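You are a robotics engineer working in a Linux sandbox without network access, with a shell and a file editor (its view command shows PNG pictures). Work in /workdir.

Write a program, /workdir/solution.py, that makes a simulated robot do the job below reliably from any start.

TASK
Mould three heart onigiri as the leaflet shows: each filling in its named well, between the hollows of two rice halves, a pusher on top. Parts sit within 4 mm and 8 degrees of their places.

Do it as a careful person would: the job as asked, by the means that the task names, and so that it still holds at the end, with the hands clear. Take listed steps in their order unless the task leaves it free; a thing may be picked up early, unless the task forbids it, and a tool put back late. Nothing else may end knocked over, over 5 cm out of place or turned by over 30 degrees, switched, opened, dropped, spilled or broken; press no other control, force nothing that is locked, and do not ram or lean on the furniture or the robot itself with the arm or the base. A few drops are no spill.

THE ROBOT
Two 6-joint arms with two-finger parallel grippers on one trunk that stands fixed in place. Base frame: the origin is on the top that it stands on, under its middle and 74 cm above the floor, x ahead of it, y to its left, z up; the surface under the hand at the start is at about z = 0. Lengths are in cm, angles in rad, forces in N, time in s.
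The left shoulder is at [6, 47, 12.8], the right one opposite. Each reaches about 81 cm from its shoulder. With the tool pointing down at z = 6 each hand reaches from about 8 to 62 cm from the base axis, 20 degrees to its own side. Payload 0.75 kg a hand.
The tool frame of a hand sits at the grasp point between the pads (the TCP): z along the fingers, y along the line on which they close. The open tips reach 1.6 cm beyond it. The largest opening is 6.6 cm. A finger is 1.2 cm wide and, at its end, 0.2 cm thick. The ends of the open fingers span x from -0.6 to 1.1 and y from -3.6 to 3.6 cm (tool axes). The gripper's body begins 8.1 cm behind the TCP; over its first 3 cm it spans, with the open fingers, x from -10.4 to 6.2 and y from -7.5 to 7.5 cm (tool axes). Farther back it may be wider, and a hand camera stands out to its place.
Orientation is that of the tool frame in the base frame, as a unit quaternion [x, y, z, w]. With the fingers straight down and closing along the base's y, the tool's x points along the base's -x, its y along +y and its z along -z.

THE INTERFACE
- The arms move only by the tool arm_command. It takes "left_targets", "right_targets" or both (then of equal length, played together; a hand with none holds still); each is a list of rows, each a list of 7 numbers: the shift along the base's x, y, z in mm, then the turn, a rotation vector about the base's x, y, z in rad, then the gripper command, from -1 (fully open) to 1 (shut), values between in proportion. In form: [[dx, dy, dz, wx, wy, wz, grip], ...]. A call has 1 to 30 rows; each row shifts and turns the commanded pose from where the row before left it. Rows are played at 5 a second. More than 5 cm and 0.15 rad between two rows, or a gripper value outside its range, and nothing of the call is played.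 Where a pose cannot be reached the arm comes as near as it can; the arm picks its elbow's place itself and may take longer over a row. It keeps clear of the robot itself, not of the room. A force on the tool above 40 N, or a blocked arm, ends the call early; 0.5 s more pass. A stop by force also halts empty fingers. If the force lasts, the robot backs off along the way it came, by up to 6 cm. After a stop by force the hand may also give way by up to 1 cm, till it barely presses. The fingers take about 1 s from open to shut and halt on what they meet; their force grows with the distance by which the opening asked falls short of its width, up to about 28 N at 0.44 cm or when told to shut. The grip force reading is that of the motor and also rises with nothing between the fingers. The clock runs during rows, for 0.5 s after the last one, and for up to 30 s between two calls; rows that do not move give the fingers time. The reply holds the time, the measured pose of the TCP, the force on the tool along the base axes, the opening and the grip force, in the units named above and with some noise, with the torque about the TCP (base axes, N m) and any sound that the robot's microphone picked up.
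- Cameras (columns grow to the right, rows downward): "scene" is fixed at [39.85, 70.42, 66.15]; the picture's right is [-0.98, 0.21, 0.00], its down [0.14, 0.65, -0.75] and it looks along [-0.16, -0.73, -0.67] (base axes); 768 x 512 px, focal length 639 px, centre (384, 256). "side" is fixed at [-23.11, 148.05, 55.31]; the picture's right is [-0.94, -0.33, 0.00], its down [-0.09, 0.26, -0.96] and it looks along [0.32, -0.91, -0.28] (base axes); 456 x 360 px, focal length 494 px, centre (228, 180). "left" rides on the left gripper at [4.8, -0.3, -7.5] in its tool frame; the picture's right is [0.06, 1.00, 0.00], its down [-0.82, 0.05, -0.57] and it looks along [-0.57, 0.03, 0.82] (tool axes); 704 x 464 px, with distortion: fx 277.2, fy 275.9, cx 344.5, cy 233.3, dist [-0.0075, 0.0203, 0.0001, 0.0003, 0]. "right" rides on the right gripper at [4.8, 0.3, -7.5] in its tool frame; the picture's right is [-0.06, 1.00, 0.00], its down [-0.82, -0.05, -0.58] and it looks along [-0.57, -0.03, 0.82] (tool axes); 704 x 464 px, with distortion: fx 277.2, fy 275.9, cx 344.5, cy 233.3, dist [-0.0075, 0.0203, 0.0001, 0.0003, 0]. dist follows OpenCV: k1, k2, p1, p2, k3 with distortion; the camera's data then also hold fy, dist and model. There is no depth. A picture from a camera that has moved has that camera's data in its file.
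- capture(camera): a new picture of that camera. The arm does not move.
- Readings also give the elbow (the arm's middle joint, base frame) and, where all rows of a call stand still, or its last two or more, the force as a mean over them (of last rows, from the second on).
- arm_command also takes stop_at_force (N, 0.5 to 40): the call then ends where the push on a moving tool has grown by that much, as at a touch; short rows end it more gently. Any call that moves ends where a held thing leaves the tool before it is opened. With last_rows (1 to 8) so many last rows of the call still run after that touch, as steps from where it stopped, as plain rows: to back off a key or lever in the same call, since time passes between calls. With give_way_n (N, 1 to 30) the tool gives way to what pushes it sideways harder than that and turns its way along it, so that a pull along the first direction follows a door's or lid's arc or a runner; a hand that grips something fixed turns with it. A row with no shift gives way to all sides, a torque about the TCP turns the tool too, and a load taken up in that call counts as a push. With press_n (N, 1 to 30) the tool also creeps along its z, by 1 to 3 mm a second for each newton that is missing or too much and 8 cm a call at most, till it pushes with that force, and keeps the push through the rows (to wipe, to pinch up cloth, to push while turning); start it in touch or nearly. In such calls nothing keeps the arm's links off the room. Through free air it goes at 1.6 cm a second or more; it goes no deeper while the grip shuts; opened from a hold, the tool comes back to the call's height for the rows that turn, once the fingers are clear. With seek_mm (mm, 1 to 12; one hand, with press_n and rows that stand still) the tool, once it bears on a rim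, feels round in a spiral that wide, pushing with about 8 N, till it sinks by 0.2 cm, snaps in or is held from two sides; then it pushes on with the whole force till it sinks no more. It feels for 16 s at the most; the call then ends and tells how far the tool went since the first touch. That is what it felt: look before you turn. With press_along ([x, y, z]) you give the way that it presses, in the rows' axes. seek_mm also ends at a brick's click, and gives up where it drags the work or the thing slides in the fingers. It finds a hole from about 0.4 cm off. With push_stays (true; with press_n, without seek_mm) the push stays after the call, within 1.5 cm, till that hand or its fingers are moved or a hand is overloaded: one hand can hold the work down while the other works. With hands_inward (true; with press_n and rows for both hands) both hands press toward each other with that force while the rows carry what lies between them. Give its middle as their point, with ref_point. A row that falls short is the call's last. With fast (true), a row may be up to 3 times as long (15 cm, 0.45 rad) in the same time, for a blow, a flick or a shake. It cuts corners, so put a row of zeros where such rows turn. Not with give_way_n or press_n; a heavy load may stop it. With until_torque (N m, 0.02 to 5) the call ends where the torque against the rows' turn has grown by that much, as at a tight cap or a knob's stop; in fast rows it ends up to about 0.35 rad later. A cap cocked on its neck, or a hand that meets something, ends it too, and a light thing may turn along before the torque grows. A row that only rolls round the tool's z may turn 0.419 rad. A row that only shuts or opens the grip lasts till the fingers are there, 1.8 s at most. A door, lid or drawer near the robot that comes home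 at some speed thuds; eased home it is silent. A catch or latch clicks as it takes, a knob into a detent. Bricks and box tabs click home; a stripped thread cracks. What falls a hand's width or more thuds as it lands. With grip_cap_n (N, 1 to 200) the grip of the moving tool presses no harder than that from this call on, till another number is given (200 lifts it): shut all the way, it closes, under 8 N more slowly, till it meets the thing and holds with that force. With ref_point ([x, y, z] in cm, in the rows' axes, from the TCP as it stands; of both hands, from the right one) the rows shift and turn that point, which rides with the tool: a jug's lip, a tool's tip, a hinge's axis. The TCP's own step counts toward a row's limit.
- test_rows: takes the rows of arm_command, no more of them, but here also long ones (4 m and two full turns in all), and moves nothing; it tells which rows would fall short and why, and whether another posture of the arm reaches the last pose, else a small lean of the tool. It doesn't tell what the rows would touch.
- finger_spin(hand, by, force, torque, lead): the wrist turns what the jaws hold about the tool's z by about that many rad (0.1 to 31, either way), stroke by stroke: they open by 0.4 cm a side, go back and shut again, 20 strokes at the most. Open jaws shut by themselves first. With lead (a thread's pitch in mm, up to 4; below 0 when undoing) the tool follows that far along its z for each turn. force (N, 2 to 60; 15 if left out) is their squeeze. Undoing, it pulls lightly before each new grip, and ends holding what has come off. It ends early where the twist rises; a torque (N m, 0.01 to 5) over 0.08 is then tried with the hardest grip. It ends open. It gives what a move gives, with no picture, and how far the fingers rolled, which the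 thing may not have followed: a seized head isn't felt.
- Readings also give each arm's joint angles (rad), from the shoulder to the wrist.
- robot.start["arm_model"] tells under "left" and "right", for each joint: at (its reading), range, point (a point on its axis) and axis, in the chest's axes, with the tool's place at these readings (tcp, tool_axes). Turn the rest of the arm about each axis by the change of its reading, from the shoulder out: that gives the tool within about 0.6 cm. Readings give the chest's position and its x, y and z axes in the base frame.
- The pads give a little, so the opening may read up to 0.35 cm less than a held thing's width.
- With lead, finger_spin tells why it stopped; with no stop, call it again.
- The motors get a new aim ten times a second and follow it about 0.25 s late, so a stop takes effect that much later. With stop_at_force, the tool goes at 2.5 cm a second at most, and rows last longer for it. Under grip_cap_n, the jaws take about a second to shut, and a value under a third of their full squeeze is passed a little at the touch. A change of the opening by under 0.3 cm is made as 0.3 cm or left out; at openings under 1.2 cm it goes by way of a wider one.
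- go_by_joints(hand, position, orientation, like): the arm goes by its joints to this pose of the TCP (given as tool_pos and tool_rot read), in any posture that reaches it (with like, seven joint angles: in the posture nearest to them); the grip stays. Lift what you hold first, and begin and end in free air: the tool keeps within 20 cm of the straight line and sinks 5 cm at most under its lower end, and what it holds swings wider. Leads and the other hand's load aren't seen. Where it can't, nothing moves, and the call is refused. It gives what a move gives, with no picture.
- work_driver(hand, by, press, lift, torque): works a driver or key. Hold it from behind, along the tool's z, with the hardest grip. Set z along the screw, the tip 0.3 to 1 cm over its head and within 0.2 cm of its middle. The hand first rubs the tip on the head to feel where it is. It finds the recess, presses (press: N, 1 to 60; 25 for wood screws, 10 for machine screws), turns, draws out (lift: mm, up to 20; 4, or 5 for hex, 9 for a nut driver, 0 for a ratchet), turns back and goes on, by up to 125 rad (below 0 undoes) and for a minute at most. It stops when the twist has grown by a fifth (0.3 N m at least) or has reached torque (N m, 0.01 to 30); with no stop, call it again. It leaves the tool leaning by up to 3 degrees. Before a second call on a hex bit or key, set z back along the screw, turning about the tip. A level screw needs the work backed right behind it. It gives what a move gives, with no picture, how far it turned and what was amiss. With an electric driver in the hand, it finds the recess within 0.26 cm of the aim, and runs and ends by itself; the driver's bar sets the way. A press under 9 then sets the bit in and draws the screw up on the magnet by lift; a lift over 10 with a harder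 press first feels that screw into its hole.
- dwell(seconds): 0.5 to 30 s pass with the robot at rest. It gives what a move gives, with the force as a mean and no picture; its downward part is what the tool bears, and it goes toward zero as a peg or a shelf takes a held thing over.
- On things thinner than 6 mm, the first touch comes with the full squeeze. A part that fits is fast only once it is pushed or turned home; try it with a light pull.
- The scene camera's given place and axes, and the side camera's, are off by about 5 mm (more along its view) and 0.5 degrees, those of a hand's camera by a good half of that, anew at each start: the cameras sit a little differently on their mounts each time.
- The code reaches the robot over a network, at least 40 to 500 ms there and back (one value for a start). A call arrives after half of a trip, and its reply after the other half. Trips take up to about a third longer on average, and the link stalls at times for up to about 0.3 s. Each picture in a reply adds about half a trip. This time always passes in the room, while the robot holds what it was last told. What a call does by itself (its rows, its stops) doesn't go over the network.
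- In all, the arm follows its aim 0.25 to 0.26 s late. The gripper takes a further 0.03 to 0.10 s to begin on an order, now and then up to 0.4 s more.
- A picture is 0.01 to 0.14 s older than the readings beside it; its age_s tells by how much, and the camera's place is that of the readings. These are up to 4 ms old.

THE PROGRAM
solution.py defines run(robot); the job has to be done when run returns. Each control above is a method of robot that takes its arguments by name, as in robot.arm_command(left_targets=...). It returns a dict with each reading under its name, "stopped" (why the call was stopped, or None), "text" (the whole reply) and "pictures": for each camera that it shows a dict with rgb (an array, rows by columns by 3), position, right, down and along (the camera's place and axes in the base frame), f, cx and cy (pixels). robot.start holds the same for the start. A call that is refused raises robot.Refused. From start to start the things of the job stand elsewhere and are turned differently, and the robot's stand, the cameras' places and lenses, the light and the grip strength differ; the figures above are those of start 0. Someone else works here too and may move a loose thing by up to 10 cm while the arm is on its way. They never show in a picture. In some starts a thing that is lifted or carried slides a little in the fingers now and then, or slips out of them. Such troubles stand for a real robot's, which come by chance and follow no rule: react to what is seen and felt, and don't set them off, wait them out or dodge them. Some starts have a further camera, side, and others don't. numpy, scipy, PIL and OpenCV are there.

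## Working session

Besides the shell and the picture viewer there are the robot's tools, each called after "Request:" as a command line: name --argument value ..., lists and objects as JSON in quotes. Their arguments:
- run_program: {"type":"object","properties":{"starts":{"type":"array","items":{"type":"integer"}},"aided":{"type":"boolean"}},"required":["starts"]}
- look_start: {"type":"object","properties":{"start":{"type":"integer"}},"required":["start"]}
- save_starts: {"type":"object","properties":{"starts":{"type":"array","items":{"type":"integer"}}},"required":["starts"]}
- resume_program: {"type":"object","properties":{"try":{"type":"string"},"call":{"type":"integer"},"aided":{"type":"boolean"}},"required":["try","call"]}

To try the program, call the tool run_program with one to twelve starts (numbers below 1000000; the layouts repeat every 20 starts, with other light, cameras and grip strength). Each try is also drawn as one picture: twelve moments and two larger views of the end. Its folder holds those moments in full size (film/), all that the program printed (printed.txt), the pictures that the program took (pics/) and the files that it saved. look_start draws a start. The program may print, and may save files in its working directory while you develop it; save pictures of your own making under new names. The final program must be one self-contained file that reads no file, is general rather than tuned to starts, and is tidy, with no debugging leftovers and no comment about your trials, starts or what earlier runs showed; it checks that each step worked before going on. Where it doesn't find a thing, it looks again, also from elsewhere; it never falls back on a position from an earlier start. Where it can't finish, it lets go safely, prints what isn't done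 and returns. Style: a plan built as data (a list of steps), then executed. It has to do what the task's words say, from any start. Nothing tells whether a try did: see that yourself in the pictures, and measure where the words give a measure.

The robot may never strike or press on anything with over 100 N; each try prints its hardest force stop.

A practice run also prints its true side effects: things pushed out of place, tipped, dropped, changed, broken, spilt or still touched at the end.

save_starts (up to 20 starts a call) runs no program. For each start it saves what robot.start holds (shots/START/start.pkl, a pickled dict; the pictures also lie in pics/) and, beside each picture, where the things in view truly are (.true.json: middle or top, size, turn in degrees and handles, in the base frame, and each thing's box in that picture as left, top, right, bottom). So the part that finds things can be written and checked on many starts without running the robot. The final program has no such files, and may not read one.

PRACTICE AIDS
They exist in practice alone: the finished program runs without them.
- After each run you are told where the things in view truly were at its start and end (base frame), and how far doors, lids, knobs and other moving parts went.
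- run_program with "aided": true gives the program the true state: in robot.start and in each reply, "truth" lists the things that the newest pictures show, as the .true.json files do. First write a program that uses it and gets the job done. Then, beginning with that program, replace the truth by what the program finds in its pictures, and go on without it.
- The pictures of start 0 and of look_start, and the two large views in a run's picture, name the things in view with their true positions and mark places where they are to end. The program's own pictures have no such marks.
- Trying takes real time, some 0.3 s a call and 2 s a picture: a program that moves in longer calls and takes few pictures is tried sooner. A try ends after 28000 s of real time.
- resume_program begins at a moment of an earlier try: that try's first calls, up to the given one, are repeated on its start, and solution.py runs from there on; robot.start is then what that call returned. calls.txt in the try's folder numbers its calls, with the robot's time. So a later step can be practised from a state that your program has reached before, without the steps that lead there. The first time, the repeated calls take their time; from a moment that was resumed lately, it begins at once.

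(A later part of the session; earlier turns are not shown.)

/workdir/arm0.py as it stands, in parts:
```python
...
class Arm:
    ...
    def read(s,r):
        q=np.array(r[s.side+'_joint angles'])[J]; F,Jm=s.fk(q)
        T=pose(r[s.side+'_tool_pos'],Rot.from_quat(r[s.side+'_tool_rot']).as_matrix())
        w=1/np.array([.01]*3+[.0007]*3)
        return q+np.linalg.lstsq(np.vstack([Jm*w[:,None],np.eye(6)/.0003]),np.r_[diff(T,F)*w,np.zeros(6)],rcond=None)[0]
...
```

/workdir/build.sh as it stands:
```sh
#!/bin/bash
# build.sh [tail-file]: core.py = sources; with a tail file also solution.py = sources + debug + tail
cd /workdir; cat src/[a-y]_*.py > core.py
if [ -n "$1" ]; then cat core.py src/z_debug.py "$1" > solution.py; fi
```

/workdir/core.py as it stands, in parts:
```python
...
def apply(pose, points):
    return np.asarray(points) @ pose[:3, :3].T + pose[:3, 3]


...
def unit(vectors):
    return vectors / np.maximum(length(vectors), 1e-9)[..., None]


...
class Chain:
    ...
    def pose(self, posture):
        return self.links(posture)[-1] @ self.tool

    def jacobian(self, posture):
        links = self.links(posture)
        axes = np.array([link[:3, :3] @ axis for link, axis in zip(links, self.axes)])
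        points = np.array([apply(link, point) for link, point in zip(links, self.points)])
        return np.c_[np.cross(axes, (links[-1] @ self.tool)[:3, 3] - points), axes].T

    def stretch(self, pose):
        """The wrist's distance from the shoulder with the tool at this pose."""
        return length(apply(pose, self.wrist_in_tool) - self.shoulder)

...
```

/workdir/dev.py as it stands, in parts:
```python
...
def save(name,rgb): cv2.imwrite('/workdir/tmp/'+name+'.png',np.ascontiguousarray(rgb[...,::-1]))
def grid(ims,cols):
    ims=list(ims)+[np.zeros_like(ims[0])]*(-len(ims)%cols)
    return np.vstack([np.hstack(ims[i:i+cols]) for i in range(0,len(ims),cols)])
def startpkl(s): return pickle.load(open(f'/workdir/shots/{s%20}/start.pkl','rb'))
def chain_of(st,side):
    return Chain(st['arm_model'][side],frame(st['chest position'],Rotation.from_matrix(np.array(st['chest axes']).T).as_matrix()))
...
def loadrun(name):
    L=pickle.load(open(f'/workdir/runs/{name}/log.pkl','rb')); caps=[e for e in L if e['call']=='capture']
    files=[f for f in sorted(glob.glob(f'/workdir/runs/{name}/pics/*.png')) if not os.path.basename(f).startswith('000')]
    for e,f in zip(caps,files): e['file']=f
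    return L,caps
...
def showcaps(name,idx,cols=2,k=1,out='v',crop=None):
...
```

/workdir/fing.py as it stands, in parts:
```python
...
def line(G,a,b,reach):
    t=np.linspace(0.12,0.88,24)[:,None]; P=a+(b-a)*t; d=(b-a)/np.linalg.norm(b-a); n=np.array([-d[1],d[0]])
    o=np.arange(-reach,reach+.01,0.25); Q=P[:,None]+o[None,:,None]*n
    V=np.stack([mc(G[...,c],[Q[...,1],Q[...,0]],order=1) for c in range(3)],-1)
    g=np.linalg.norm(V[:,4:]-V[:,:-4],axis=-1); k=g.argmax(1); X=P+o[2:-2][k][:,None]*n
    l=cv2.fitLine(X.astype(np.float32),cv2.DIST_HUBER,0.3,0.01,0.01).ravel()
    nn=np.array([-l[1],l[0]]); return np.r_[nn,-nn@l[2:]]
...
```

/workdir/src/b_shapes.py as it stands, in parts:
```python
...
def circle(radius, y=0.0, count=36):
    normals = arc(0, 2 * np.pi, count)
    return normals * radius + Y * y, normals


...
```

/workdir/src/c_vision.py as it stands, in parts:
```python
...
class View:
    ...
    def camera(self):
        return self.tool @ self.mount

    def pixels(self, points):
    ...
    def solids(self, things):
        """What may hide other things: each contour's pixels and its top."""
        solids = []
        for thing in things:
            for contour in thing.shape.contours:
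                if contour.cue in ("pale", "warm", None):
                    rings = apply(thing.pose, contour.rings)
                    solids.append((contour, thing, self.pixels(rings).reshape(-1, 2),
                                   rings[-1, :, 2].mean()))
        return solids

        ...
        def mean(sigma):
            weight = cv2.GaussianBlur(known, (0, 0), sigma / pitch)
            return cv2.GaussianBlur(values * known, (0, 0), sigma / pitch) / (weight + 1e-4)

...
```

View /workdir/tmp/v.png

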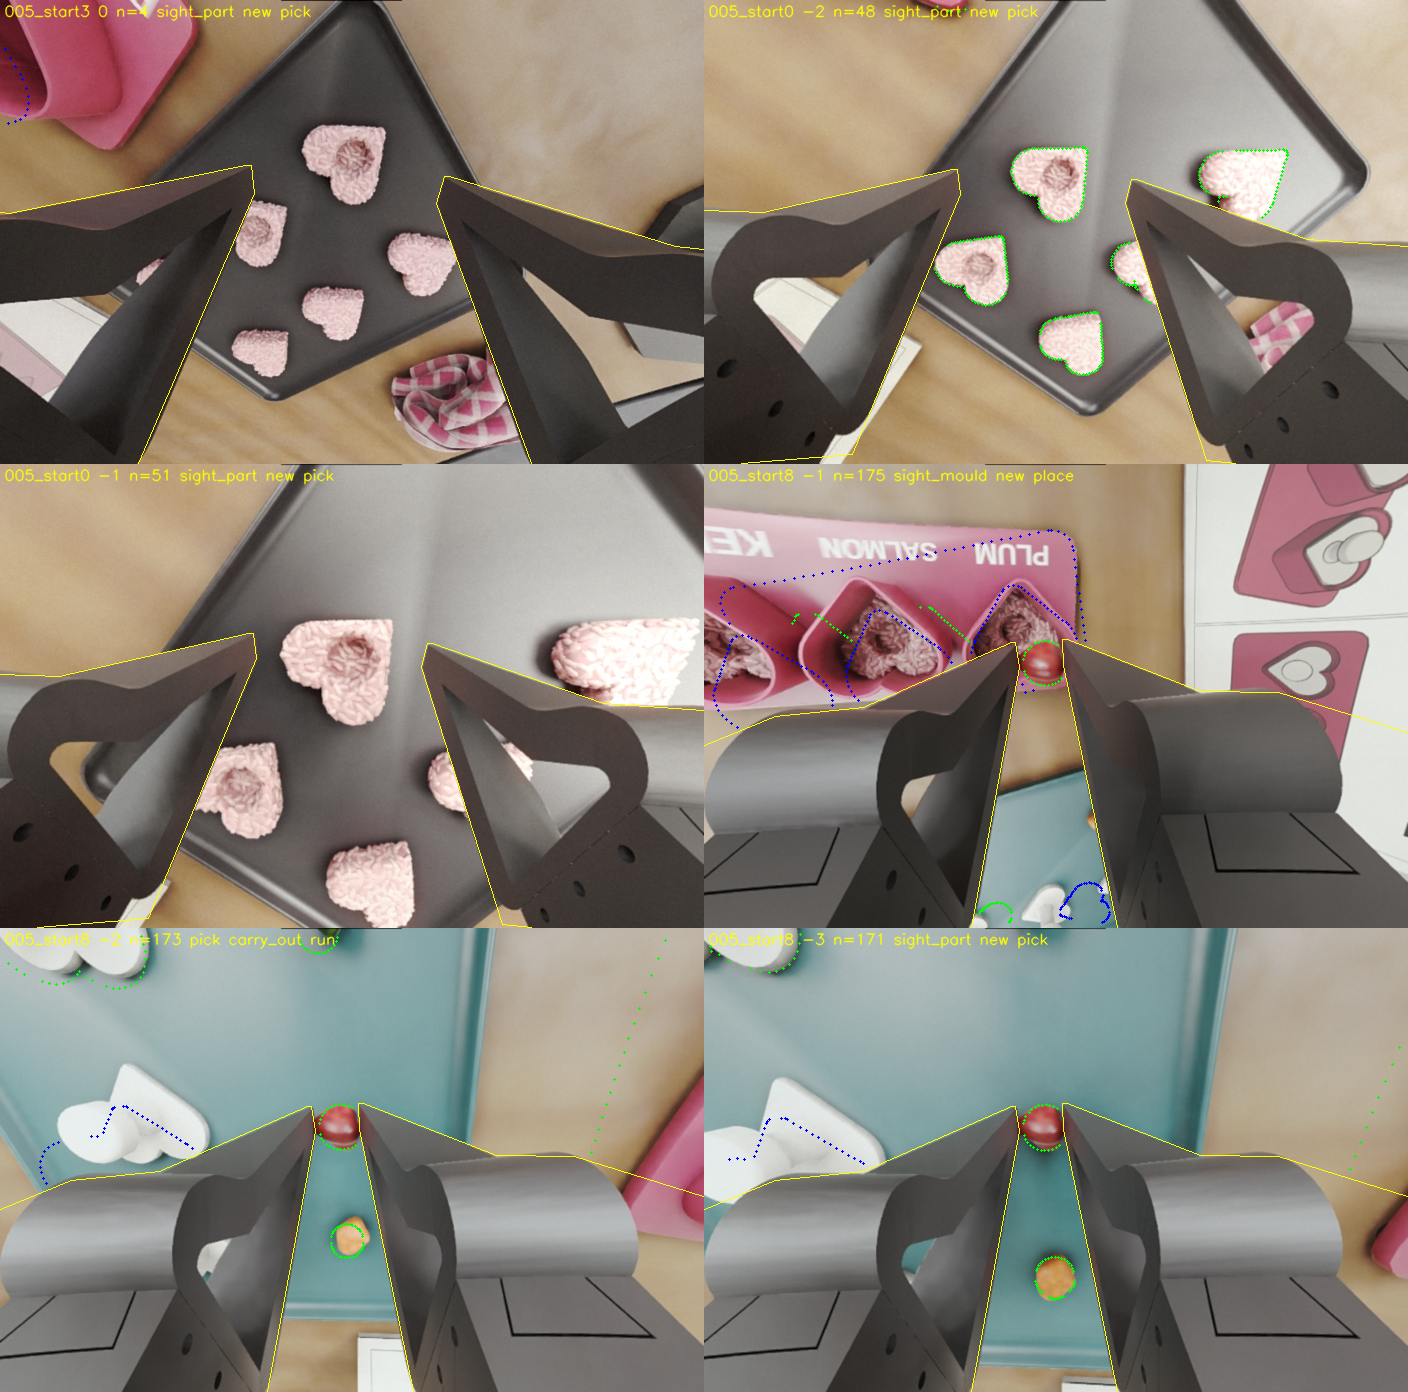

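```bash
cd /workdir && python - <<'E'
import re
p='src/c_vision.py'; s=open(p).read()
s=s.replace('''                    rings = apply(thing.pose, contour.rings)
                    solids.append((contour, thing, self.pixels(rings).reshape(-1, 2),
                                   rings[-1, :, 2].mean()))
''','''                    points = apply(thing.pose, contour.rings).reshape(-1, 3)
                    ahead = unit(points - self.camera[:3, 3]) @ self.camera[:3, 2] > 0.3
                    if ahead.sum() > 8:
                        solids.append((contour, thing, self.pixels(points[ahead]),
                                       points[:, 2].max()))
''')
open(p,'w').write(s)
E
./build.sh; python - <<'E'
from dev import *
L,caps=loadrun('005_start8')
showcaps('005_start8',[0,2,3,4,5,6,7,8,9,10,11,12],3,0.9)
for e in L:
    if 'miss' in e:
        print(e['n'],e['where'][2:5],len(e['kw'][e['side']+'_targets']),'miss',e['miss'][:3],np.degrees(e['miss'][3:]),'dq',((e['posture']-e['target'])*1e3).round(0),'way',e['way'].astype(int),'play',(e['play']*1e3).round(0),'F',e['r'][e['side']+'_contact_force'])
    elif e['call']=='capture': print(e['n'],'   pic',e.get('offset'))
    if e['n']>104: break
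E
```

```text
1 ['new', 'travel', 'travel'] 12 miss [-0.31 -0.18  0.47] [ 0.95 -0.57 -0.01] dq [-19. -24.  -0.  14.  11. -20.] way [-1 -1  1 -1 -1 -1] play [ 5. 42. 18.  7. 11.  6.] F [4.7, 2.1, 3.8]
3 ['new', 'travel', 'travel'] 25 miss [-0.15  0.32  0.14] [0.87 1.71 0.48] dq [-10.   5.  -7.  16.  27. -15.] way [ 1  1 -1 -1  1 -1] play [ 5. 42. 18.  7. 11.  6.] F [-3.7, 8.3, -1.5]
4    pic [ 0.    0.    0.53 -0.01  0.03  0.  ]
5 ['new', 'settle', 'new'] 7 miss [-0.11  0.07  0.  ] [-0.38  0.33 -0.18] dq [-1. -6.  8.  5. -7. -7.] way [ 1  1  1 -1 -1  1] play [ 5. 42. 18.  7. 11.  6.] F [1.1, -2.8, 3.5]
6 ['new', 'settle', 'new'] 2 miss [-0.08  0.09 -0.19] [-0.05  0.19 -0.08] dq [-0.  0.  7.  2. -7. -2.] way [ 1  1  1 -1 -1  1] play [ 5. 42. 18.  7. 11.  6.] F [0.7, -1.3, 1.4]
7    pic [ 0.    0.    0.46 -0.02  0.04 -0.  ]
8 ['new', 'settle', 'new'] 3 miss [-0.05  0.13  0.16] [ 0.12 -0.14  0.16] dq [ 0. -6.  4. -1.  3.  4.] way [ 1  1 -1 -1 -1  1] play [ 5. 42. 22.  7. 11.  6.] F [-3.5, 6.9, 2.3]
9 ['new', 'settle', 'new'] 2 miss [ 0.06 -0.08 -0.04] [-0.08 -0.21 -0.05] dq [ 1.  2. -2. -2. -2.  2.] way [ 1  1 -1 -1 -1 -1] play [ 5. 42. 22.  7. 11.  8.] F [-2.7, 5.9, 1.3]
10 ['new', 'settle', 'new'] 2 miss [-0.03 -0.18  0.11] [-0.61 -0.11 -0.03] dq [ 1. -5.  0.  3. -5.  0.] way [-1  1 -1  1 -1 -1] play [ 6. 42. 22.  4. 11.  8.] F [-0.9, 0.6, 1.7]
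11 ['new', 'settle', 'new'] 2 miss [-0.03  0.21 -0.1 ] [ 0.86  0.2  -0.14] dq [ 0.  6.  0. -4.  9. -2.] way [-1  1 -1 -1  1 -1] play [ 6. 42. 22.  2.  3.  8.] F [-3.1, 4.8, 0.5]
12 ['new', 'settle', 'new'] 2 miss [-0.01  0.02  0.31] [-0.2   0.06  0.11] dq [-1. -8.  0.  3.  5. -3.] way [-1 -1 -1  1 -1  1] play [ 6. 34. 22.  2.  8. 10.] F [0.8, -2.4, -4.3]
13 ['new', 'settle', 'new'] 2 miss [ 0.11 -0.08  0.16] [-0.34 -0.42 -0.11] dq [ 0. -5.  0. -4. -3.  2.] way [ 1  1 -1 -1 -1  1] play [ 6. 39. 22.  2.  8. 10.] F [-1.1, 3.3, 2.3]
14    pic [ 0.    0.    0.46 -0.03  0.03 -0.  ]
15 ['new', 'settle', 'new'] 2 miss [-0.09  0.19 -0.16] [0.65 0.39 0.08] dq [-1.  6.  1.  1.  6. -2.] way [ 1  1 -1  1  1 -1] play [ 6. 39. 22.  2.  3.  8.] F [-2.8, 7.5, 0.7]
16 ['new', 'settle', 'new'] 2 miss [0.04 0.02 0.13] [-0.05 -0.07 -0.02] dq [-1. -3.  0. -1.  2. -1.] way [ 1 -1 -1 -1 -1  1] play [ 6. 36. 22.  2.  5.  9.] F [1.0, -1.3, -3.7]
17 ['new', 'settle', 'new'] 2 miss [-0.05 -0.07  0.08] [-0.21 -0.04  0.28] dq [ 0. -2. -1.  3.  1.  4.] way [ 1  1 -1  1 -1  1] play [ 6. 38. 22.  2.  5.  9.] F [-1.5, 4.5, 2.7]
18 ['new', 'settle', 'new'] 2 miss [-0.06 -0.03 -0.03] [ 0.09  0.06 -0.26] dq [ 2.  1.  0. -1.  0. -2.] way [ 1  1 -1 -1  1 -1] play [ 6. 38. 22.  2.  5.  7.] F [-1.4, 6.2, 1.7]
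20    pic [ 0.    0.    0.55 -0.03  0.04 -0.  ]
21 ['new', 'settle', 'new'] 4 miss [ 0.09 -0.24 -0.01] [-0.26 -0.16  0.09] dq [ 1.  4. -8.  1. -1.  2.] way [ 1 -1 -1  1  1 -1] play [ 6. 42. 22.  2.  5.  7.] F [-0.3, 1.2, -6.0]
22    pic [ 0.    0.    0.55 -0.03  0.04 -0.  ]
23 ['new', 'travel', 'travel'] 19 miss [-0.42 -0.28 -1.11] [2.17 0.06 0.55] dq [ 13.  54. -65. -13.  52.  -4.] way [-1  1 -1  1 -1 -1] play [ 6. 42. 22.  2.  5.  7.] F [-6.7, 17.8, -2.8]
24    pic [ 0.    0.    0.06 -0.01  0.04  0.  ]
25 ['new', 'settle', 'new'] 3 miss [-0.06  0.25 -0.37] [ 0.77  0.66 -0.01] dq [-2.  3.  3.  8.  8. -8.] way [-1 -1  1 -1 -1  1] play [ 6. 42. 22.  2.  5.  7.] F [7.1, -18.0, 0.1]
26 ['new', 'settle', 'new'] 2 miss [-0.15  0.06  0.03] [-0.13  0.1  -0.26] dq [  1. -10.  17.   2.  -9.   1.] way [ 1 -1  1 -1 -1  1] play [ 5. 42. 22.  2.  5.  7.] F [7.4, -17.5, 0.2]
27    pic [ 0.    0.    0.11 -0.01  0.04  0.  ]
28 ['new', 'settle', 'new'] 3 miss [-0.25  0.38 -0.66] [ 0.81  0.34 -0.  ] dq [ 2. -6. 30. -1. -7.  6.] way [ 1  1  1 -1 -1  1] play [ 5. 48. 22.  2.  5.  7.] F [1.3, -3.6, 2.6]
29 ['new', 'settle', 'new'] 2 miss [ 0.12 -0.25  0.44] [-0.46 -0.19 -0.03] dq [ -0.   4. -22.   2.   7.  -6.] way [-1  1 -1  1  1 -1] play [ 4. 48.  5.  2.  3.  2.] F [-7.1, 16.4, -2.1]
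30 ['new', 'settle', 'new'] 2 miss [ 0.01 -0.2   0.39] [-0.72 -0.38 -0.18] dq [ 1. -6.  1. -3. -8.  3.] way [ 1  1 -1  1  1 -1] play [ 3. 48.  5.  2.  3.  2.] F [1.0, -2.1, 1.1]
31 ['new', 'settle', 'new'] 2 miss [-0.11 -0.04 -0.01] [-0.14  0.06 -0.19] dq [ 1. -4.  7.  1. -6.  1.] way [-1  1 -1  1  1 -1] play [ 4. 48.  5.  2.  3.  2.] F [0.8, -1.4, 1.3]
32    pic [ 0.    0.    0.11 -0.01  0.04  0.  ]
33 ['new', 'settle', 'new'] 2 miss [ 0.03  0.45 -0.65] [0.93 0.51 0.42] dq [-4.  1. 16.  2.  3.  2.] way [ 1  1 -1 -1  1 -1] play [ 8. 48.  5.  4.  3.  2.] F [-6.1, 17.4, -1.8]
34 ['new', 'settle', 'new'] 2 miss [ 0.02 -0.12  0.36] [ 0.06 -0.32 -0.21] dq [  2.   2. -14.  -4.   8.  -7.] way [ 1 -1 -1 -1 -1  1] play [ 8. 50.  5.  4. 12.  9.] F [2.5, -7.1, -2.8]
35 ['new', 'settle', 'new'] 2 miss [-0.06  0.17 -0.44] [0.74 0.41 0.6 ] dq [ -0.  12. -11.   3.  17.   2.] way [-1  1 -1  1  1  1] play [ 8. 38.  5.  2.  3.  9.] F [-6.8, 17.2, -1.5]
36 ['new', 'settle', 'new'] 2 miss [ 0.1   0.02 -0.39] [ 0.52  0.15 -0.5 ] dq [ -2.   7.  -1.   1.  -3. -11.] way [-1 -1 -1 -1 -1 -1] play [ 8. 45.  5.  3.  3.  2.] F [2.0, -7.9, -2.7]
37    pic [ 0.    0.    0.07 -0.01  0.04  0.  ]
38 ['new', 'settle', 'new'] 2 miss [ 0.   -0.42  0.75] [-1.44 -0.66 -0.19] dq [  3.  -8.  -5.  -3. -12.   7.] way [ 1  1 -1 -1  1 -1] play [ 5. 53.  5.  3. 15.  2.] F [-5.2, 18.0, -3.0]
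39 ['new', 'settle', 'new'] 2 miss [ 0.16 -0.08  0.19] [-0.19 -0.18  0.24] dq [ -1.   7. -19.  -1.   8.  -2.] way [-1  1 -1  1  1 -1] play [ 4. 53.  5.  5. 15.  2.] F [-3.7, 7.7, 0.4]
40 ['new', 'settle', 'new'] 2 miss [ 0.11 -0.05  0.17] [-0.43 -0.19  0.13] dq [-1. -2.  0. -1. -4.  4.] way [ 1  1 -1  1  1 -1] play [ 5. 53.  5.  5. 15.  2.] F [-1.7, 4.3, 1.3]
41 ['new', 'settle', 'new'] 2 miss [-0.08  0.01 -0.17] [ 0.34  0.21 -0.09] dq [ 1.  5. -4.  2.  5. -4.] way [ 1  1 -1  1  1 -1] play [ 5. 53.  5.  5. 15.  2.] F [-2.4, 7.1, -0.6]
42    pic [ 0.    0.    0.07 -0.01  0.04  0.  ]
43 ['new', 'settle', 'new'] 2 miss [ 0.27 -0.62  1.35] [-2.03 -0.7  -0.62] dq [ -2.  -9. -24.   2. -11.  -8.] way [-1 -1  1 -1 -1  1] play [ 3. 44. 29.  7.  5. 10.] F [5.7, -17.9, -0.2]
44 ['new', 'settle', 'new'] 3 miss [0.05 0.11 0.05] [0.01 0.02 0.08] dq [-2. -4.  6.  0. -2.  1.] way [ 1  1  1 -1  1  1] play [ 5. 48. 29.  7.  6. 10.] F [1.7, -4.0, 3.5]
45 ['new', 'settle', 'new'] 2 miss [-0.02  0.06  0.02] [0.12 0.04 0.13] dq [ 0. -0.  0.  0.  4.  0.] way [ 1  1  1 -1 -1  1] play [ 5. 48. 29.  7. 10. 10.] F [-2.4, 5.7, 3.6]
46 ['new', 'settle', 'new'] 2 miss [-0.02  0.06  0.01] [ 0.34 -0.04 -0.1 ] dq [ 1.  0.  0. -2.  4. -4.] way [-1  1  1  1 -1 -1] play [ 6. 48. 29.  9. 10.  6.] F [-4.5, 9.1, 4.5]
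47 ['new', 'settle', 'new'] 2 miss [ 0.   -0.05 -0.01] [-0.02 -0.13 -0.18] dq [ 1.  0.  1. -2. -3. -1.] way [-1  1  1  1 -1  1] play [ 6. 48. 29.  9. 10.  7.] F [-2.9, 2.5, 9.1]
48 ['new', 'settle', 'new'] 2 miss [ 0.02 -0.01 -0.04] [-0.2  -0.1   0.25] dq [ 0.  0.  2. -2. -3.  7.] way [-1  1  1  1  1  1] play [ 6. 48. 29.  9. 12.  7.] F [1.0, -12.0, 10.7]
49    pic [ 0.    0.    0.09 -0.01  0.04  0.  ]
51    pic None
52 ['new', 'settle', 'new'] 7 miss [ 0.32 -0.28  0.99] [-1.09 -0.29  0.1 ] dq [ -4.  10. -50.   4.  17. -13.] way [-1 -1 -1  1  1 -1] play [ 6. 48. 29.  9. 12.  7.] F [-1.8, 2.5, -4.5]
54    pic [ 0.    0.    0.03 -0.01  0.04  0.  ]
56 ['new', 'travel', 'travel'] 29 miss [-0.38  1.31 -0.55] [-1.31 -0.09  0.77] dq [-17. -44.  82.   9. -57.  11.] way [-1  1 -1 -1  1 -1] play [ 6. 48. 29.  9. 12.  7.] F [-5.9, 8.2, -1.2]
57    pic [ 0.    0.    0.5  -0.01  0.04  0.  ]
58 ['new', 'settle', 'new'] 6 miss [-0.3   0.34 -0.3 ] [ 0.4   0.23 -0.53] dq [  3.  -5.  22.  -4. -10.  -2.] way [ 1  1  1 -1 -1  1] play [ 3. 48.  7.  9.  3.  9.] F [1.0, -1.7, 3.5]
59 ['new', 'settle', 'new'] 2 miss [-0.34  0.1  -0.21] [0.35 0.55 0.23] dq [3. 2. 6. 6. 4. 3.] way [-1  1 -1  1  1  1] play [ 6. 48. 13.  2.  3.  9.] F [-5.1, 7.1, 0.2]
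60    pic [ 0.    0.    0.44 -0.02  0.03 -0.  ]
61 ['new', 'settle', 'new'] 3 miss [-0.05 -0.08  0.11] [-0.31 -0.3   0.19] dq [ 2. -5.  3.  0. -3.  7.] way [-1  1 -1 -1 -1  1] play [ 6. 48. 13.  3.  3.  9.] F [-4.6, 6.3, 0.5]
62 ['new', 'settle', 'new'] 2 miss [-0.    0.01  0.04] [-0.    0.21 -0.31] dq [-1. -1.  0.  1.  1. -7.] way [-1  1 -1 -1 -1 -1] play [ 6. 48. 13.  3.  3.  2.] F [-4.6, 6.0, 1.8]
63 ['new', 'settle', 'new'] 2 miss [ 0.07 -0.05 -0.  ] [-0.    0.18 -0.6 ] dq [ -0.   1.  -2.  -1.  -1. -11.] way [-1  1 -1 -1 -1  1] play [ 6. 48. 13.  3.  3. 10.] F [-2.8, 3.6, 2.7]
64 ['new', 'settle', 'new'] 2 miss [ 0.06 -0.03 -0.05] [-0.09 -0.34  0.29] dq [ 0.  1.  0. -2. -3.  8.] way [-1  1 -1  1  1  1] play [ 6. 48. 13.  5.  7. 10.] F [-1.1, 2.5, 0.9]
65 ['new', 'settle', 'new'] 2 miss [-0.09  0.05  0.03] [ 0.26  0.29 -0.21] dq [ 1.  0.  0.  1.  5. -5.] way [ 1  1 -1 -1  1 -1] play [ 5. 48. 13.  6.  7.  4.] F [-4.4, 7.4, 1.0]
66 ['new', 'settle', 'new'] 2 miss [ 0.08 -0.13  0.02] [-0.22 -0.06 -0.44] dq [ 1.  0. -2. -1. -4. -6.] way [-1  1 -1 -1 -1  1] play [ 6. 48. 13.  6.  3. 10.] F [-3.1, 3.1, 1.1]
67    pic [ 0.    0.    0.44 -0.03  0.03 -0.  ]
68 ['new', 'settle', 'new'] 2 miss [-0.02  0.13  0.02] [ 0.16 -0.01  0.35] dq [-1. -1.  2.  0.  3.  4.] way [-1  1 -1 -1  1  1] play [ 6. 48. 13.  6.  3. 10.] F [-5.1, 6.8, 0.5]
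69 ['new', 'settle', 'new'] 2 miss [-0.03 -0.12 -0.03] [-0.2  -0.03 -0.25] dq [ 2.  0.  0.  0. -4. -2.] way [ 1  1 -1 -1 -1 -1] play [ 4. 48. 13.  6.  3.  8.] F [-2.0, 3.2, 1.9]
70 ['new', 'settle', 'new'] 2 miss [ 0.04 -0.01 -0.02] [ 0.12  0.05 -0.2 ] dq [ 0.  2. -2. -2.  1. -3.] way [-1  1 -1 -1  1  1] play [ 4. 48. 13.  6.  3. 10.] F [-4.2, 6.4, 0.4]
71 ['new', 'settle', 'new'] 2 miss [ 0.04 -0.01 -0.01] [-0.1  -0.09  0.09] dq [-1.  0.  0. -0. -2.  2.] way [ 1  1 -1 -1  1  1] play [ 4. 48. 13.  6.  3. 10.] F [-1.4, 4.5, 1.4]
73    pic [ 0.    0.    0.5  -0.02  0.04 -0.  ]
74 ['new', 'settle', 'new'] 4 miss [ 0.11 -0.03  0.24] [-0.18 -0.29  0.14] dq [-1. -4. -3. -2.  2.  2.] way [ 1 -1 -1  1  1 -1] play [ 4. 44. 13.  7.  3. 10.] F [-0.4, 1.3, -4.6]
75    pic [ 0.    0.    0.5  -0.02  0.04 -0.  ]
76 ['new', 'travel', 'travel'] 18 miss [-0.34 -0.26 -0.64] [1.93 0.05 0.13] dq [ 10.  38. -47.  -6.  43.  -7.] way [ 1  1 -1  1 -1 -1] play [ 4. 44. 13.  7.  3. 10.] F [-4.9, 14.4, -2.5]
77    pic [ 0.    0.    0.13 -0.01  0.04  0.  ]
78 ['new', 'settle', 'new'] 4 miss [-0.04 -0.01  0.17] [-0.28 -0.21 -0.16] dq [ 1. -6.  7. -3. -6.  2.] way [-1 -1  1 -1 -1  1] play [ 4. 44. 13.  7.  3. 10.] F [4.0, -15.8, 0.6]
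79 ['new', 'settle', 'new'] 2 miss [-0.05  0.09 -0.34] [0.16 0.44 0.46] dq [-1.  4.  2.  6.  1.  6.] way [-1  1  1  1 -1  1] play [ 4. 40. 13.  2.  3. 10.] F [-2.9, 9.1, -2.2]
80    pic [ 0.    0.    0.15 -0.01  0.04  0.  ]
81 ['new', 'settle', 'new'] 3 miss [-0.04  0.02  0.11] [-0.2   0.21  0.09] dq [-1. -4.  2.  5. -0.  0.] way [ 1  1  1 -1 -1  1] play [ 5. 40. 13.  7.  3. 10.] F [1.1, 0.7, 2.9]
82 ['new', 'settle', 'new'] 2 miss [ 0.   -0.05 -0.01] [-0.12 -0.17 -0.17] dq [ 1. -1.  3. -3. -5.  1.] way [ 1  1  1 -1 -1  1] play [ 5. 40. 13.  7.  3. 10.] F [0.8, -2.8, 3.0]
83 ['new', 'settle', 'new'] 2 miss [ 0.03  0.   -0.04] [ 0.11 -0.08 -0.12] dq [-0.  1.  0. -2. -0. -2.] way [ 1  1  1 -1  1  1] play [ 5. 40. 13.  7.  4. 10.] F [-0.2, 1.7, 1.7]
84    pic [ 0.    0.    0.11 -0.01  0.04  0.  ]
85 ['new', 'settle', 'new'] 2 miss [ 0.1   0.04 -0.07] [ 0.44 -0.11 -0.17] dq [-1.  4. -5. -3.  5. -6.] way [ 1  1 -1 -1  1 -1] play [ 5. 40.  8.  7.  4.  3.] F [-3.7, 13.6, -1.3]
86 ['new', 'settle', 'new'] 2 miss [-0.01  0.05 -0.08] [ 0.4   0.19 -0.27] dq [-1.  2. -2.  3.  4. -9.] way [ 1  1 -1 -1  1  1] play [ 5. 40.  8.  7.  4. 10.] F [-3.4, 13.8, -1.2]
87 ['new', 'settle', 'new'] 2 miss [-0.02 -0.06 -0.06] [-0.09 -0.21  0.24] dq [ 2.  3. -2. -4.  0.  7.] way [-1 -1 -1  1 -1  1] play [ 7. 43.  8. 11.  4. 10.] F [-0.4, 1.3, -3.6]
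88 ['new', 'settle', 'new'] 2 miss [-0.03 -0.11  0.08] [ 0.   -0.11 -0.5 ] dq [ 1.  0. -2. -1. -2. -7.] way [ 1 -1 -1 -1  1 -1] play [ 6. 43.  8.  9.  6.  3.] F [0.5, 1.8, -4.8]
89    pic [ 0.    0.    0.09 -0.01  0.04  0.  ]
90 ['new', 'settle', 'new'] 2 miss [-0.13 -0.   -0.03] [-0.2   0.45  0.21] dq [-0. -1.  1.  8.  0.  2.] way [-1 -1 -1  1  1 -1] play [ 5. 43.  8.  2.  6.  3.] F [-0.7, -2.0, -3.9]
91 ['new', 'settle', 'new'] 2 miss [ 0.04 -0.01  0.01] [ 0.02  0.08 -0.16] dq [-1.  0. -1.  2. -1. -5.] way [ 1  1 -1 -1  1  1] play [ 7. 43.  8.  4.  6.  7.] F [-4.2, 13.8, -1.5]
92    pic [ 0.    0.    0.11 -0.01  0.04  0.  ]
93 ['new', 'settle', 'new'] 2 miss [ 0.01 -0.1   0.14] [-0.35 -0.01 -0.16] dq [-0. -3. -0.  1. -4. -1.] way [ 1  1 -1 -1  1  1] play [ 7. 43.  8.  4.  6.  7.] F [-3.5, 15.6, -1.2]
94 ['new', 'settle', 'new'] 2 miss [ 0.01 -0.06  0.07] [ 0.07 -0.44 -0.11] dq [ 2.  1. -2. -8.  1.  2.] way [ 1  1 -1 -1  1  1] play [ 7. 43.  8.  4.  6.  7.] F [-2.2, 8.1, 0.7]
95 ['new', 'settle', 'new'] 2 miss [-0.04 -0.01  0.08] [-0.1   0.01  0.09] dq [ 1. -1.  0.  1.  1.  2.] way [-1  1 -1  1 -1  1] play [ 7. 43.  8.  3.  7.  7.] F [-5.0, 10.8, 2.8]
96 ['new', 'settle', 'new'] 2 miss [-0.03 -0.07  0.06] [-0.21 -0.2   0.12] dq [ 2.  0. -1. -3. -1.  5.] way [-1  1 -1  1 -1 -1] play [ 7. 43.  8.  3.  7. 10.] F [-2.6, 3.7, 5.4]
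97 ['new', 'settle', 'new'] 2 miss [-0.01 -0.07  0.09] [-0.3   0.08 -0.02] dq [-0. -2.  0.  3. -3.  0.] way [-1  1 -1 -1  1 -1] play [ 7. 43.  8.  6. 10. 10.] F [-0.8, -5.4, 5.1]
98 ['new', 'settle', 'new'] 2 miss [ 0.1   0.17 -0.01] [ 0.56  0.12 -0.18] dq [ -2.   0.   0.   1.   6. -10.] way [-1  1 -1 -1  1 -1] play [ 7. 43.  8.  6. 10. 10.] F [-3.1, 6.0, 3.4]
99    pic [ 0.    0.    0.1  -0.01  0.04  0.  ]
101    pic None
102 ['new', 'settle', 'new'] 6 miss [ 0.21 -0.04 -0.37] [ 0.27  0.31 -0.  ] dq [ -5.  12. -11.   4.   2.  -7.] way [-1 -1 -1  1  1 -1] play [ 7. 43.  8.  6. 10. 10.] F [-1.2, 0.6, -4.7]
104    pic [ 0.    0.    0.1  -0.01  0.04  0.  ]
```

View /workdir/tmp/v.png

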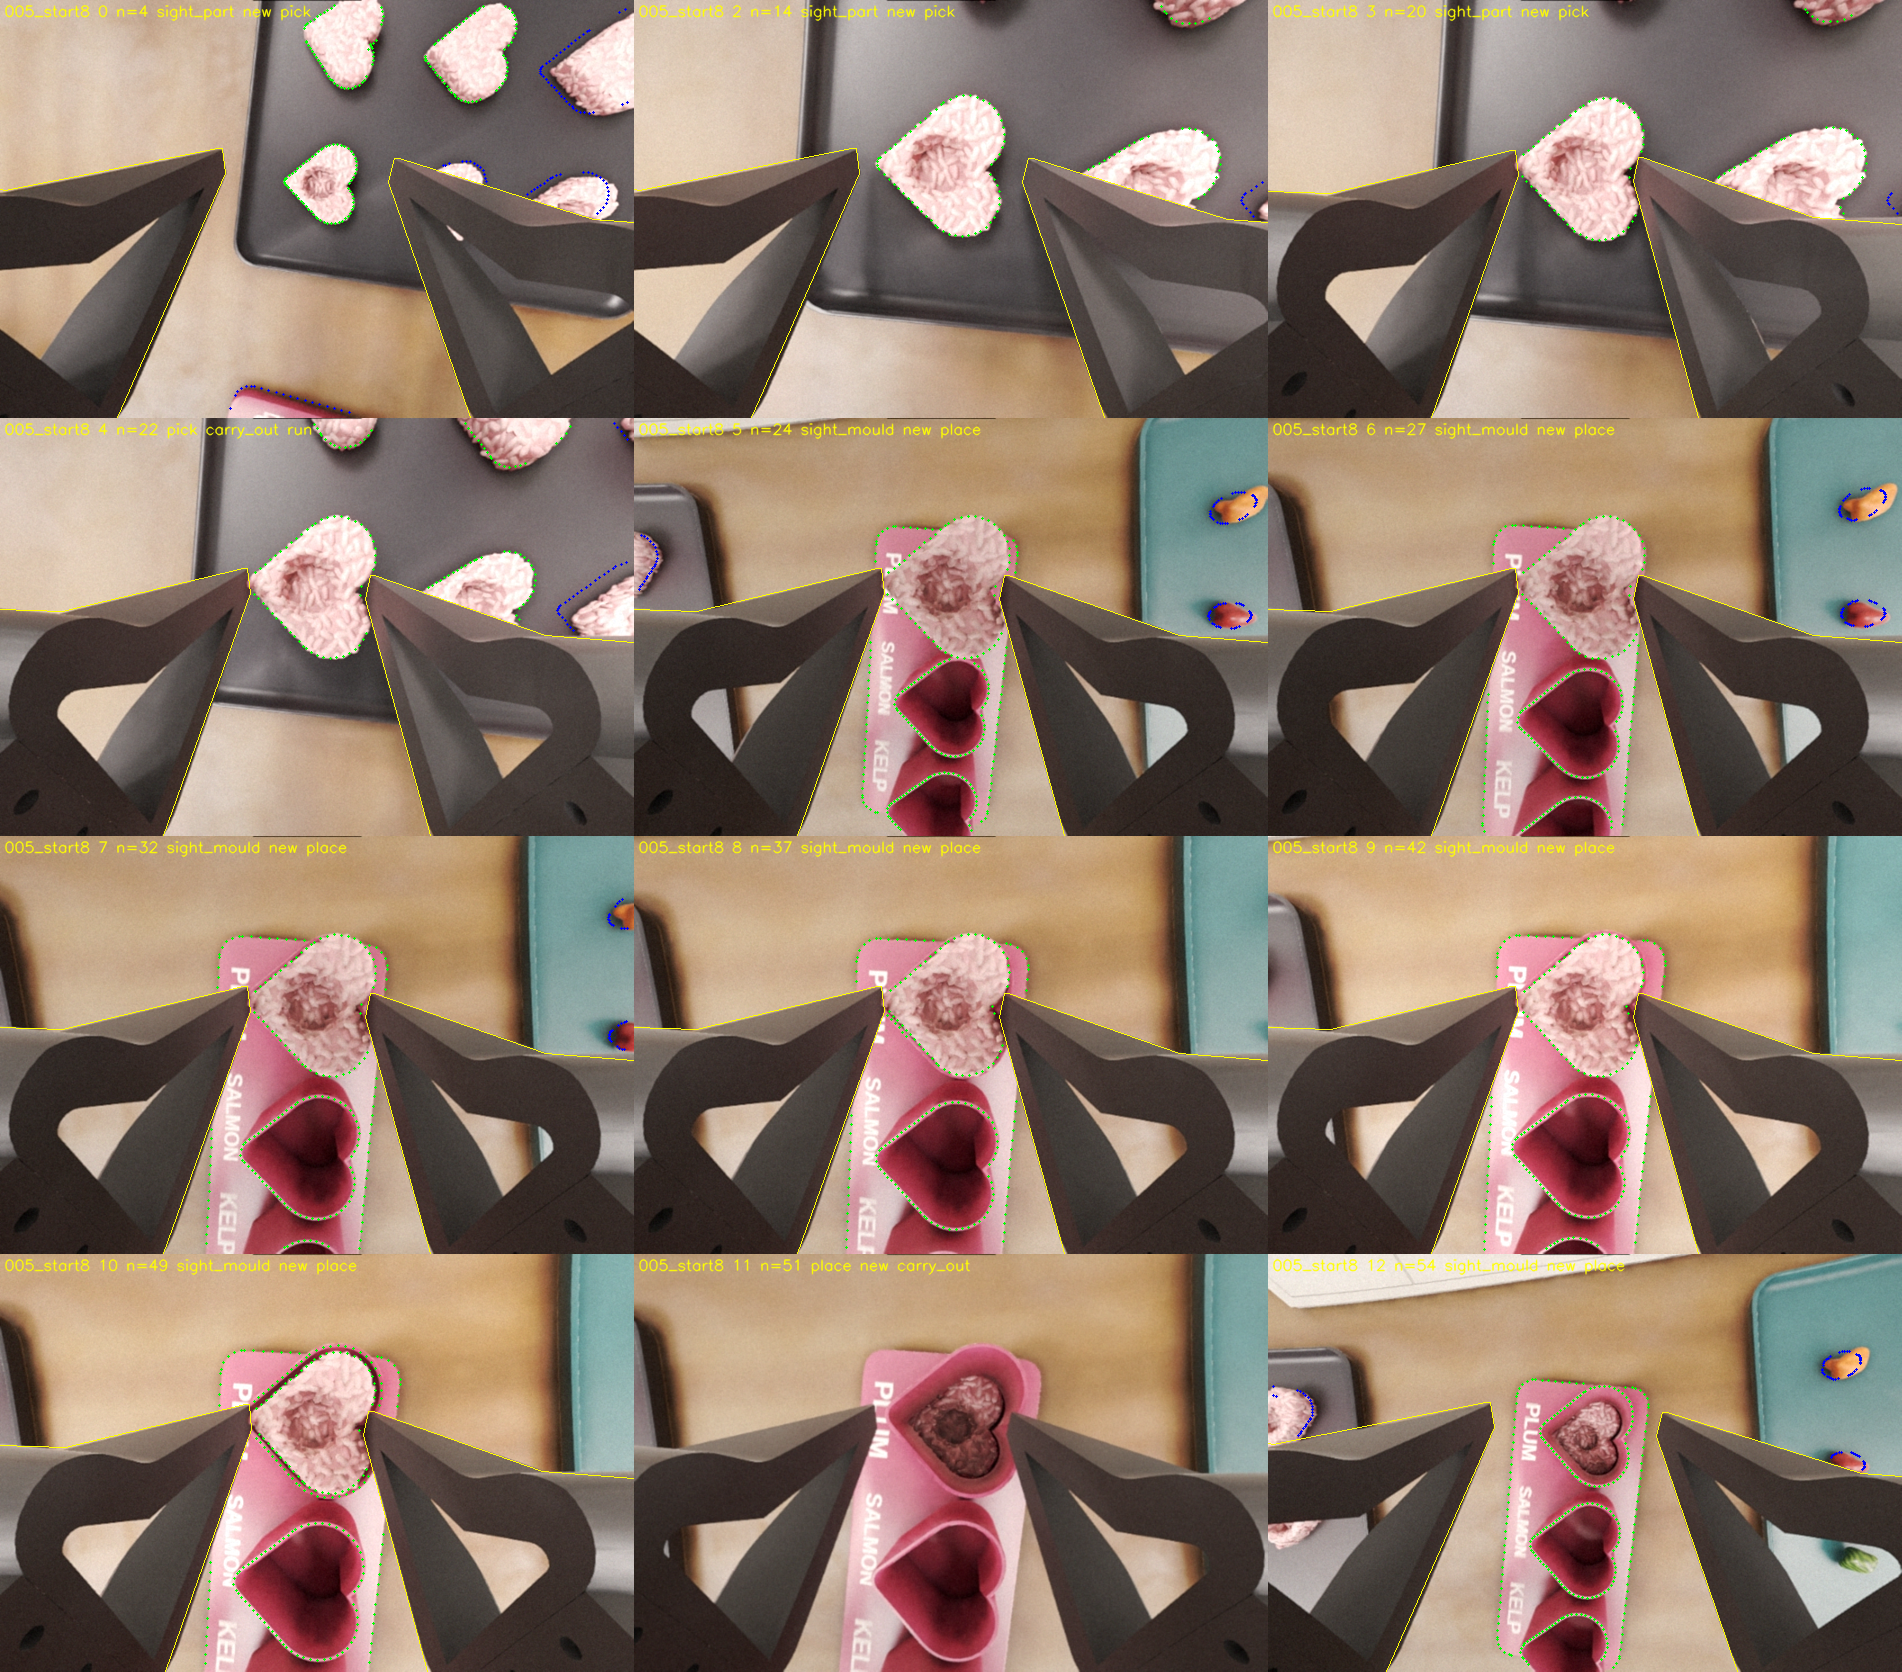

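```bash
cd /workdir && python -c "import matplotlib; print(matplotlib.__version__)"; cat >> dev.py <<'E'
def plots(series,cols=3,w=520,h=360,out='v'):
    ims=[]
    for title,sets in series:
        im=np.full((h,w,3),255,np.uint8); X_=np.concatenate([s[0] for s in sets]); Y_=np.concatenate([s[1] for s in sets])
        x0,x1,y0,y1=X_.min(),X_.max()+1e-9,Y_.min(),Y_.max()+1e-9
        f=lambda x,y:(int(40+(x-x0)/(x1-x0)*(w-50)),int(h-25-(y-y0)/(y1-y0)*(h-50)))
        for t in np.linspace(0,1,5):
            a=f(x0+t*(x1-x0),y0); cv2.line(im,a,(a[0],25),(225,)*3); cv2.putText(im,'%.3g'%(x0+t*(x1-x0)),(a[0]-15,h-8),0,.38,(0,0,0))
            a=f(x0,y0+t*(y1-y0)); cv2.line(im,a,(w-10,a[1]),(225,)*3); cv2.putText(im,'%.3g'%(y0+t*(y1-y0)),(0,a[1]+4),0,.38,(0,0,0))
        for k,s in enumerate(sets):
            c=[(220,0,0),(0,0,220),(0,160,0),(200,120,0),(160,0,160),(0,160,160),(90,90,90)][k%7]; P=[f(x,y) for x,y in zip(s[0],s[1])]
            for p in P: cv2.circle(im,p,2,c,-1)
            if len(s)>2: cv2.polylines(im,[np.int32(P)],False,c)
        cv2.putText(im,title,(45,16),0,.5,(0,0,0)); ims.append(im)
    save(out,grid(ims,cols))
def torques(c,q,r,side):
    F=np.array(r.get(side+'_mean force',r[side+'_contact_force'])); return c.jacobian(q).T@np.r_[np.array(r[side+'_contact_force'])/100,r[side+'_ft_torque']]
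E
python - <<'E'
from dev import *
L,caps=loadrun('005_start8'); c=chain_of(startpkl(8),'left')
E=[e for e in L if 'miss' in e and e['side']=='left']
print(E[5]['r']['text'])
import pickle
q=np.array([e['posture'] for e in E]); aim=np.array([e['aim'] for e in E]); tau=np.array([torques(c,e['posture'],e['r'],'left') for e in E])
st=np.array([c.stretch(c.pose(x)) for x in q]); 
print('fk err',np.abs([c.pose(e['posture'])[:3,3]-e['r']['left_tool_pos'] for e in E]).max(0))
groups=[st<45,(st>=45)&(st<52),(st>=52)&(st<56),st>=56]
plots([(f'joint {j}: tau vs aim-q (mrad)',[((aim-q)[g,j]*1e3,tau[g,j]) for g in groups if g.any()]) for j in range(6)])
E
```

```text
time_s: 18.5
left_tool_pos: [26.15, 19.24, 2.64]
left_tool_rot: [0.676, 0.688, 0.199, -0.174]
left_contact_force: [-0.9, 0.6, 1.7]
left_ft_torque: [0.13, 0.0, 0.05]
left_grip_width: 6.6
left_gripper_force: 0.1
left_joint angles: [1.094, 0.445, 0.0, 1.747, -0.265, 1.426, -0.358]
left_elbow: [14.41, 30.71, 37.29]
right_tool_pos: [24.58, -42.24, 18.4]
right_tool_rot: [0.001, 1.0, 0.009, 0.005]
right_contact_force: [3.0, 0.1, 0.6]
right_ft_torque: [-0.08, 0.05, 0.01]
right_grip_width: 6.6
right_gripper_force: 0.0
right_joint angles: [0.237, -0.56, 0.0, 2.232, 0.014, 1.457, 0.236]
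right_elbow: [-4.59, -49.61, 41.4]
left joints allow a turn about the tool's z of: [2.618, -3.316]
chest position: [-0.0, -0.02, 12.8]
chest axes: [[1.0, 0.0, 0.0], [0.0, 1.0, 0.0], [0.0, 0.0, 1.0]]
fk err [0.09 0.09 0.1 ]Traceback (most recent call last):
  File "<string>", line 1, in <module>
    import matplotlib; print(matplotlib.__version__)
    ^^^^^^^^^^^^^^^^^
ModuleNotFoundError: No module named 'matplotlib'
```

View /workdir/tmp/v.png

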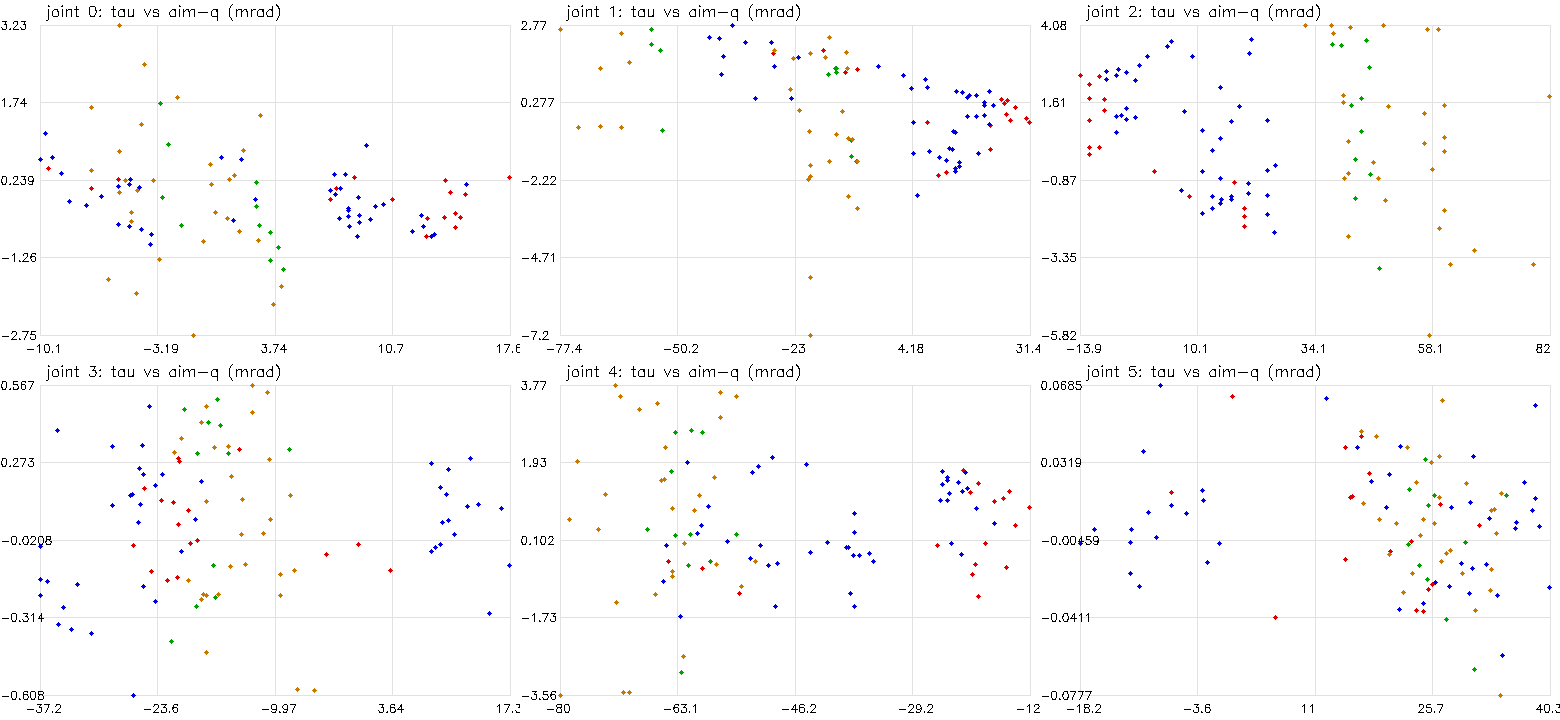

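```bash
cd /workdir && python - <<'E'
from dev import *
L,caps=loadrun('005_start8'); c=chain_of(startpkl(8),'left')
E=[e for e in L if 'miss' in e and e['side']=='left']
n=np.array([e['n'] for e in E]); q=np.array([e['posture'] for e in E]); aim=np.array([e['aim'] for e in E]); way=np.array([e['way'] for e in E])
plots([(f'joint {j}: q-aim (mrad) red +, blue -',[(n[way[:,j]==s],(q-aim)[way[:,j]==s,j]*1e3) for s in (1,-1)]) for j in range(6)]+[(f'q{j}',[(n,q[:,j],1) for j in js]) for js in ((0,1),(2,3,4),(5,))])
print(set(k for e in E for k in e['r'].keys())); 
for e in E[12:20]: print(e['n'],[l for l in e['r']['text'].split('\n') if not l.startswith(('left_','right_','chest','time'))])
print(open('runs/005_start8/calls.txt').read()[:1500])
E
```

```text
Traceback (most recent call last):
  File "<stdin>", line 5, in <module>
NameError: name 'j' is not defined
```

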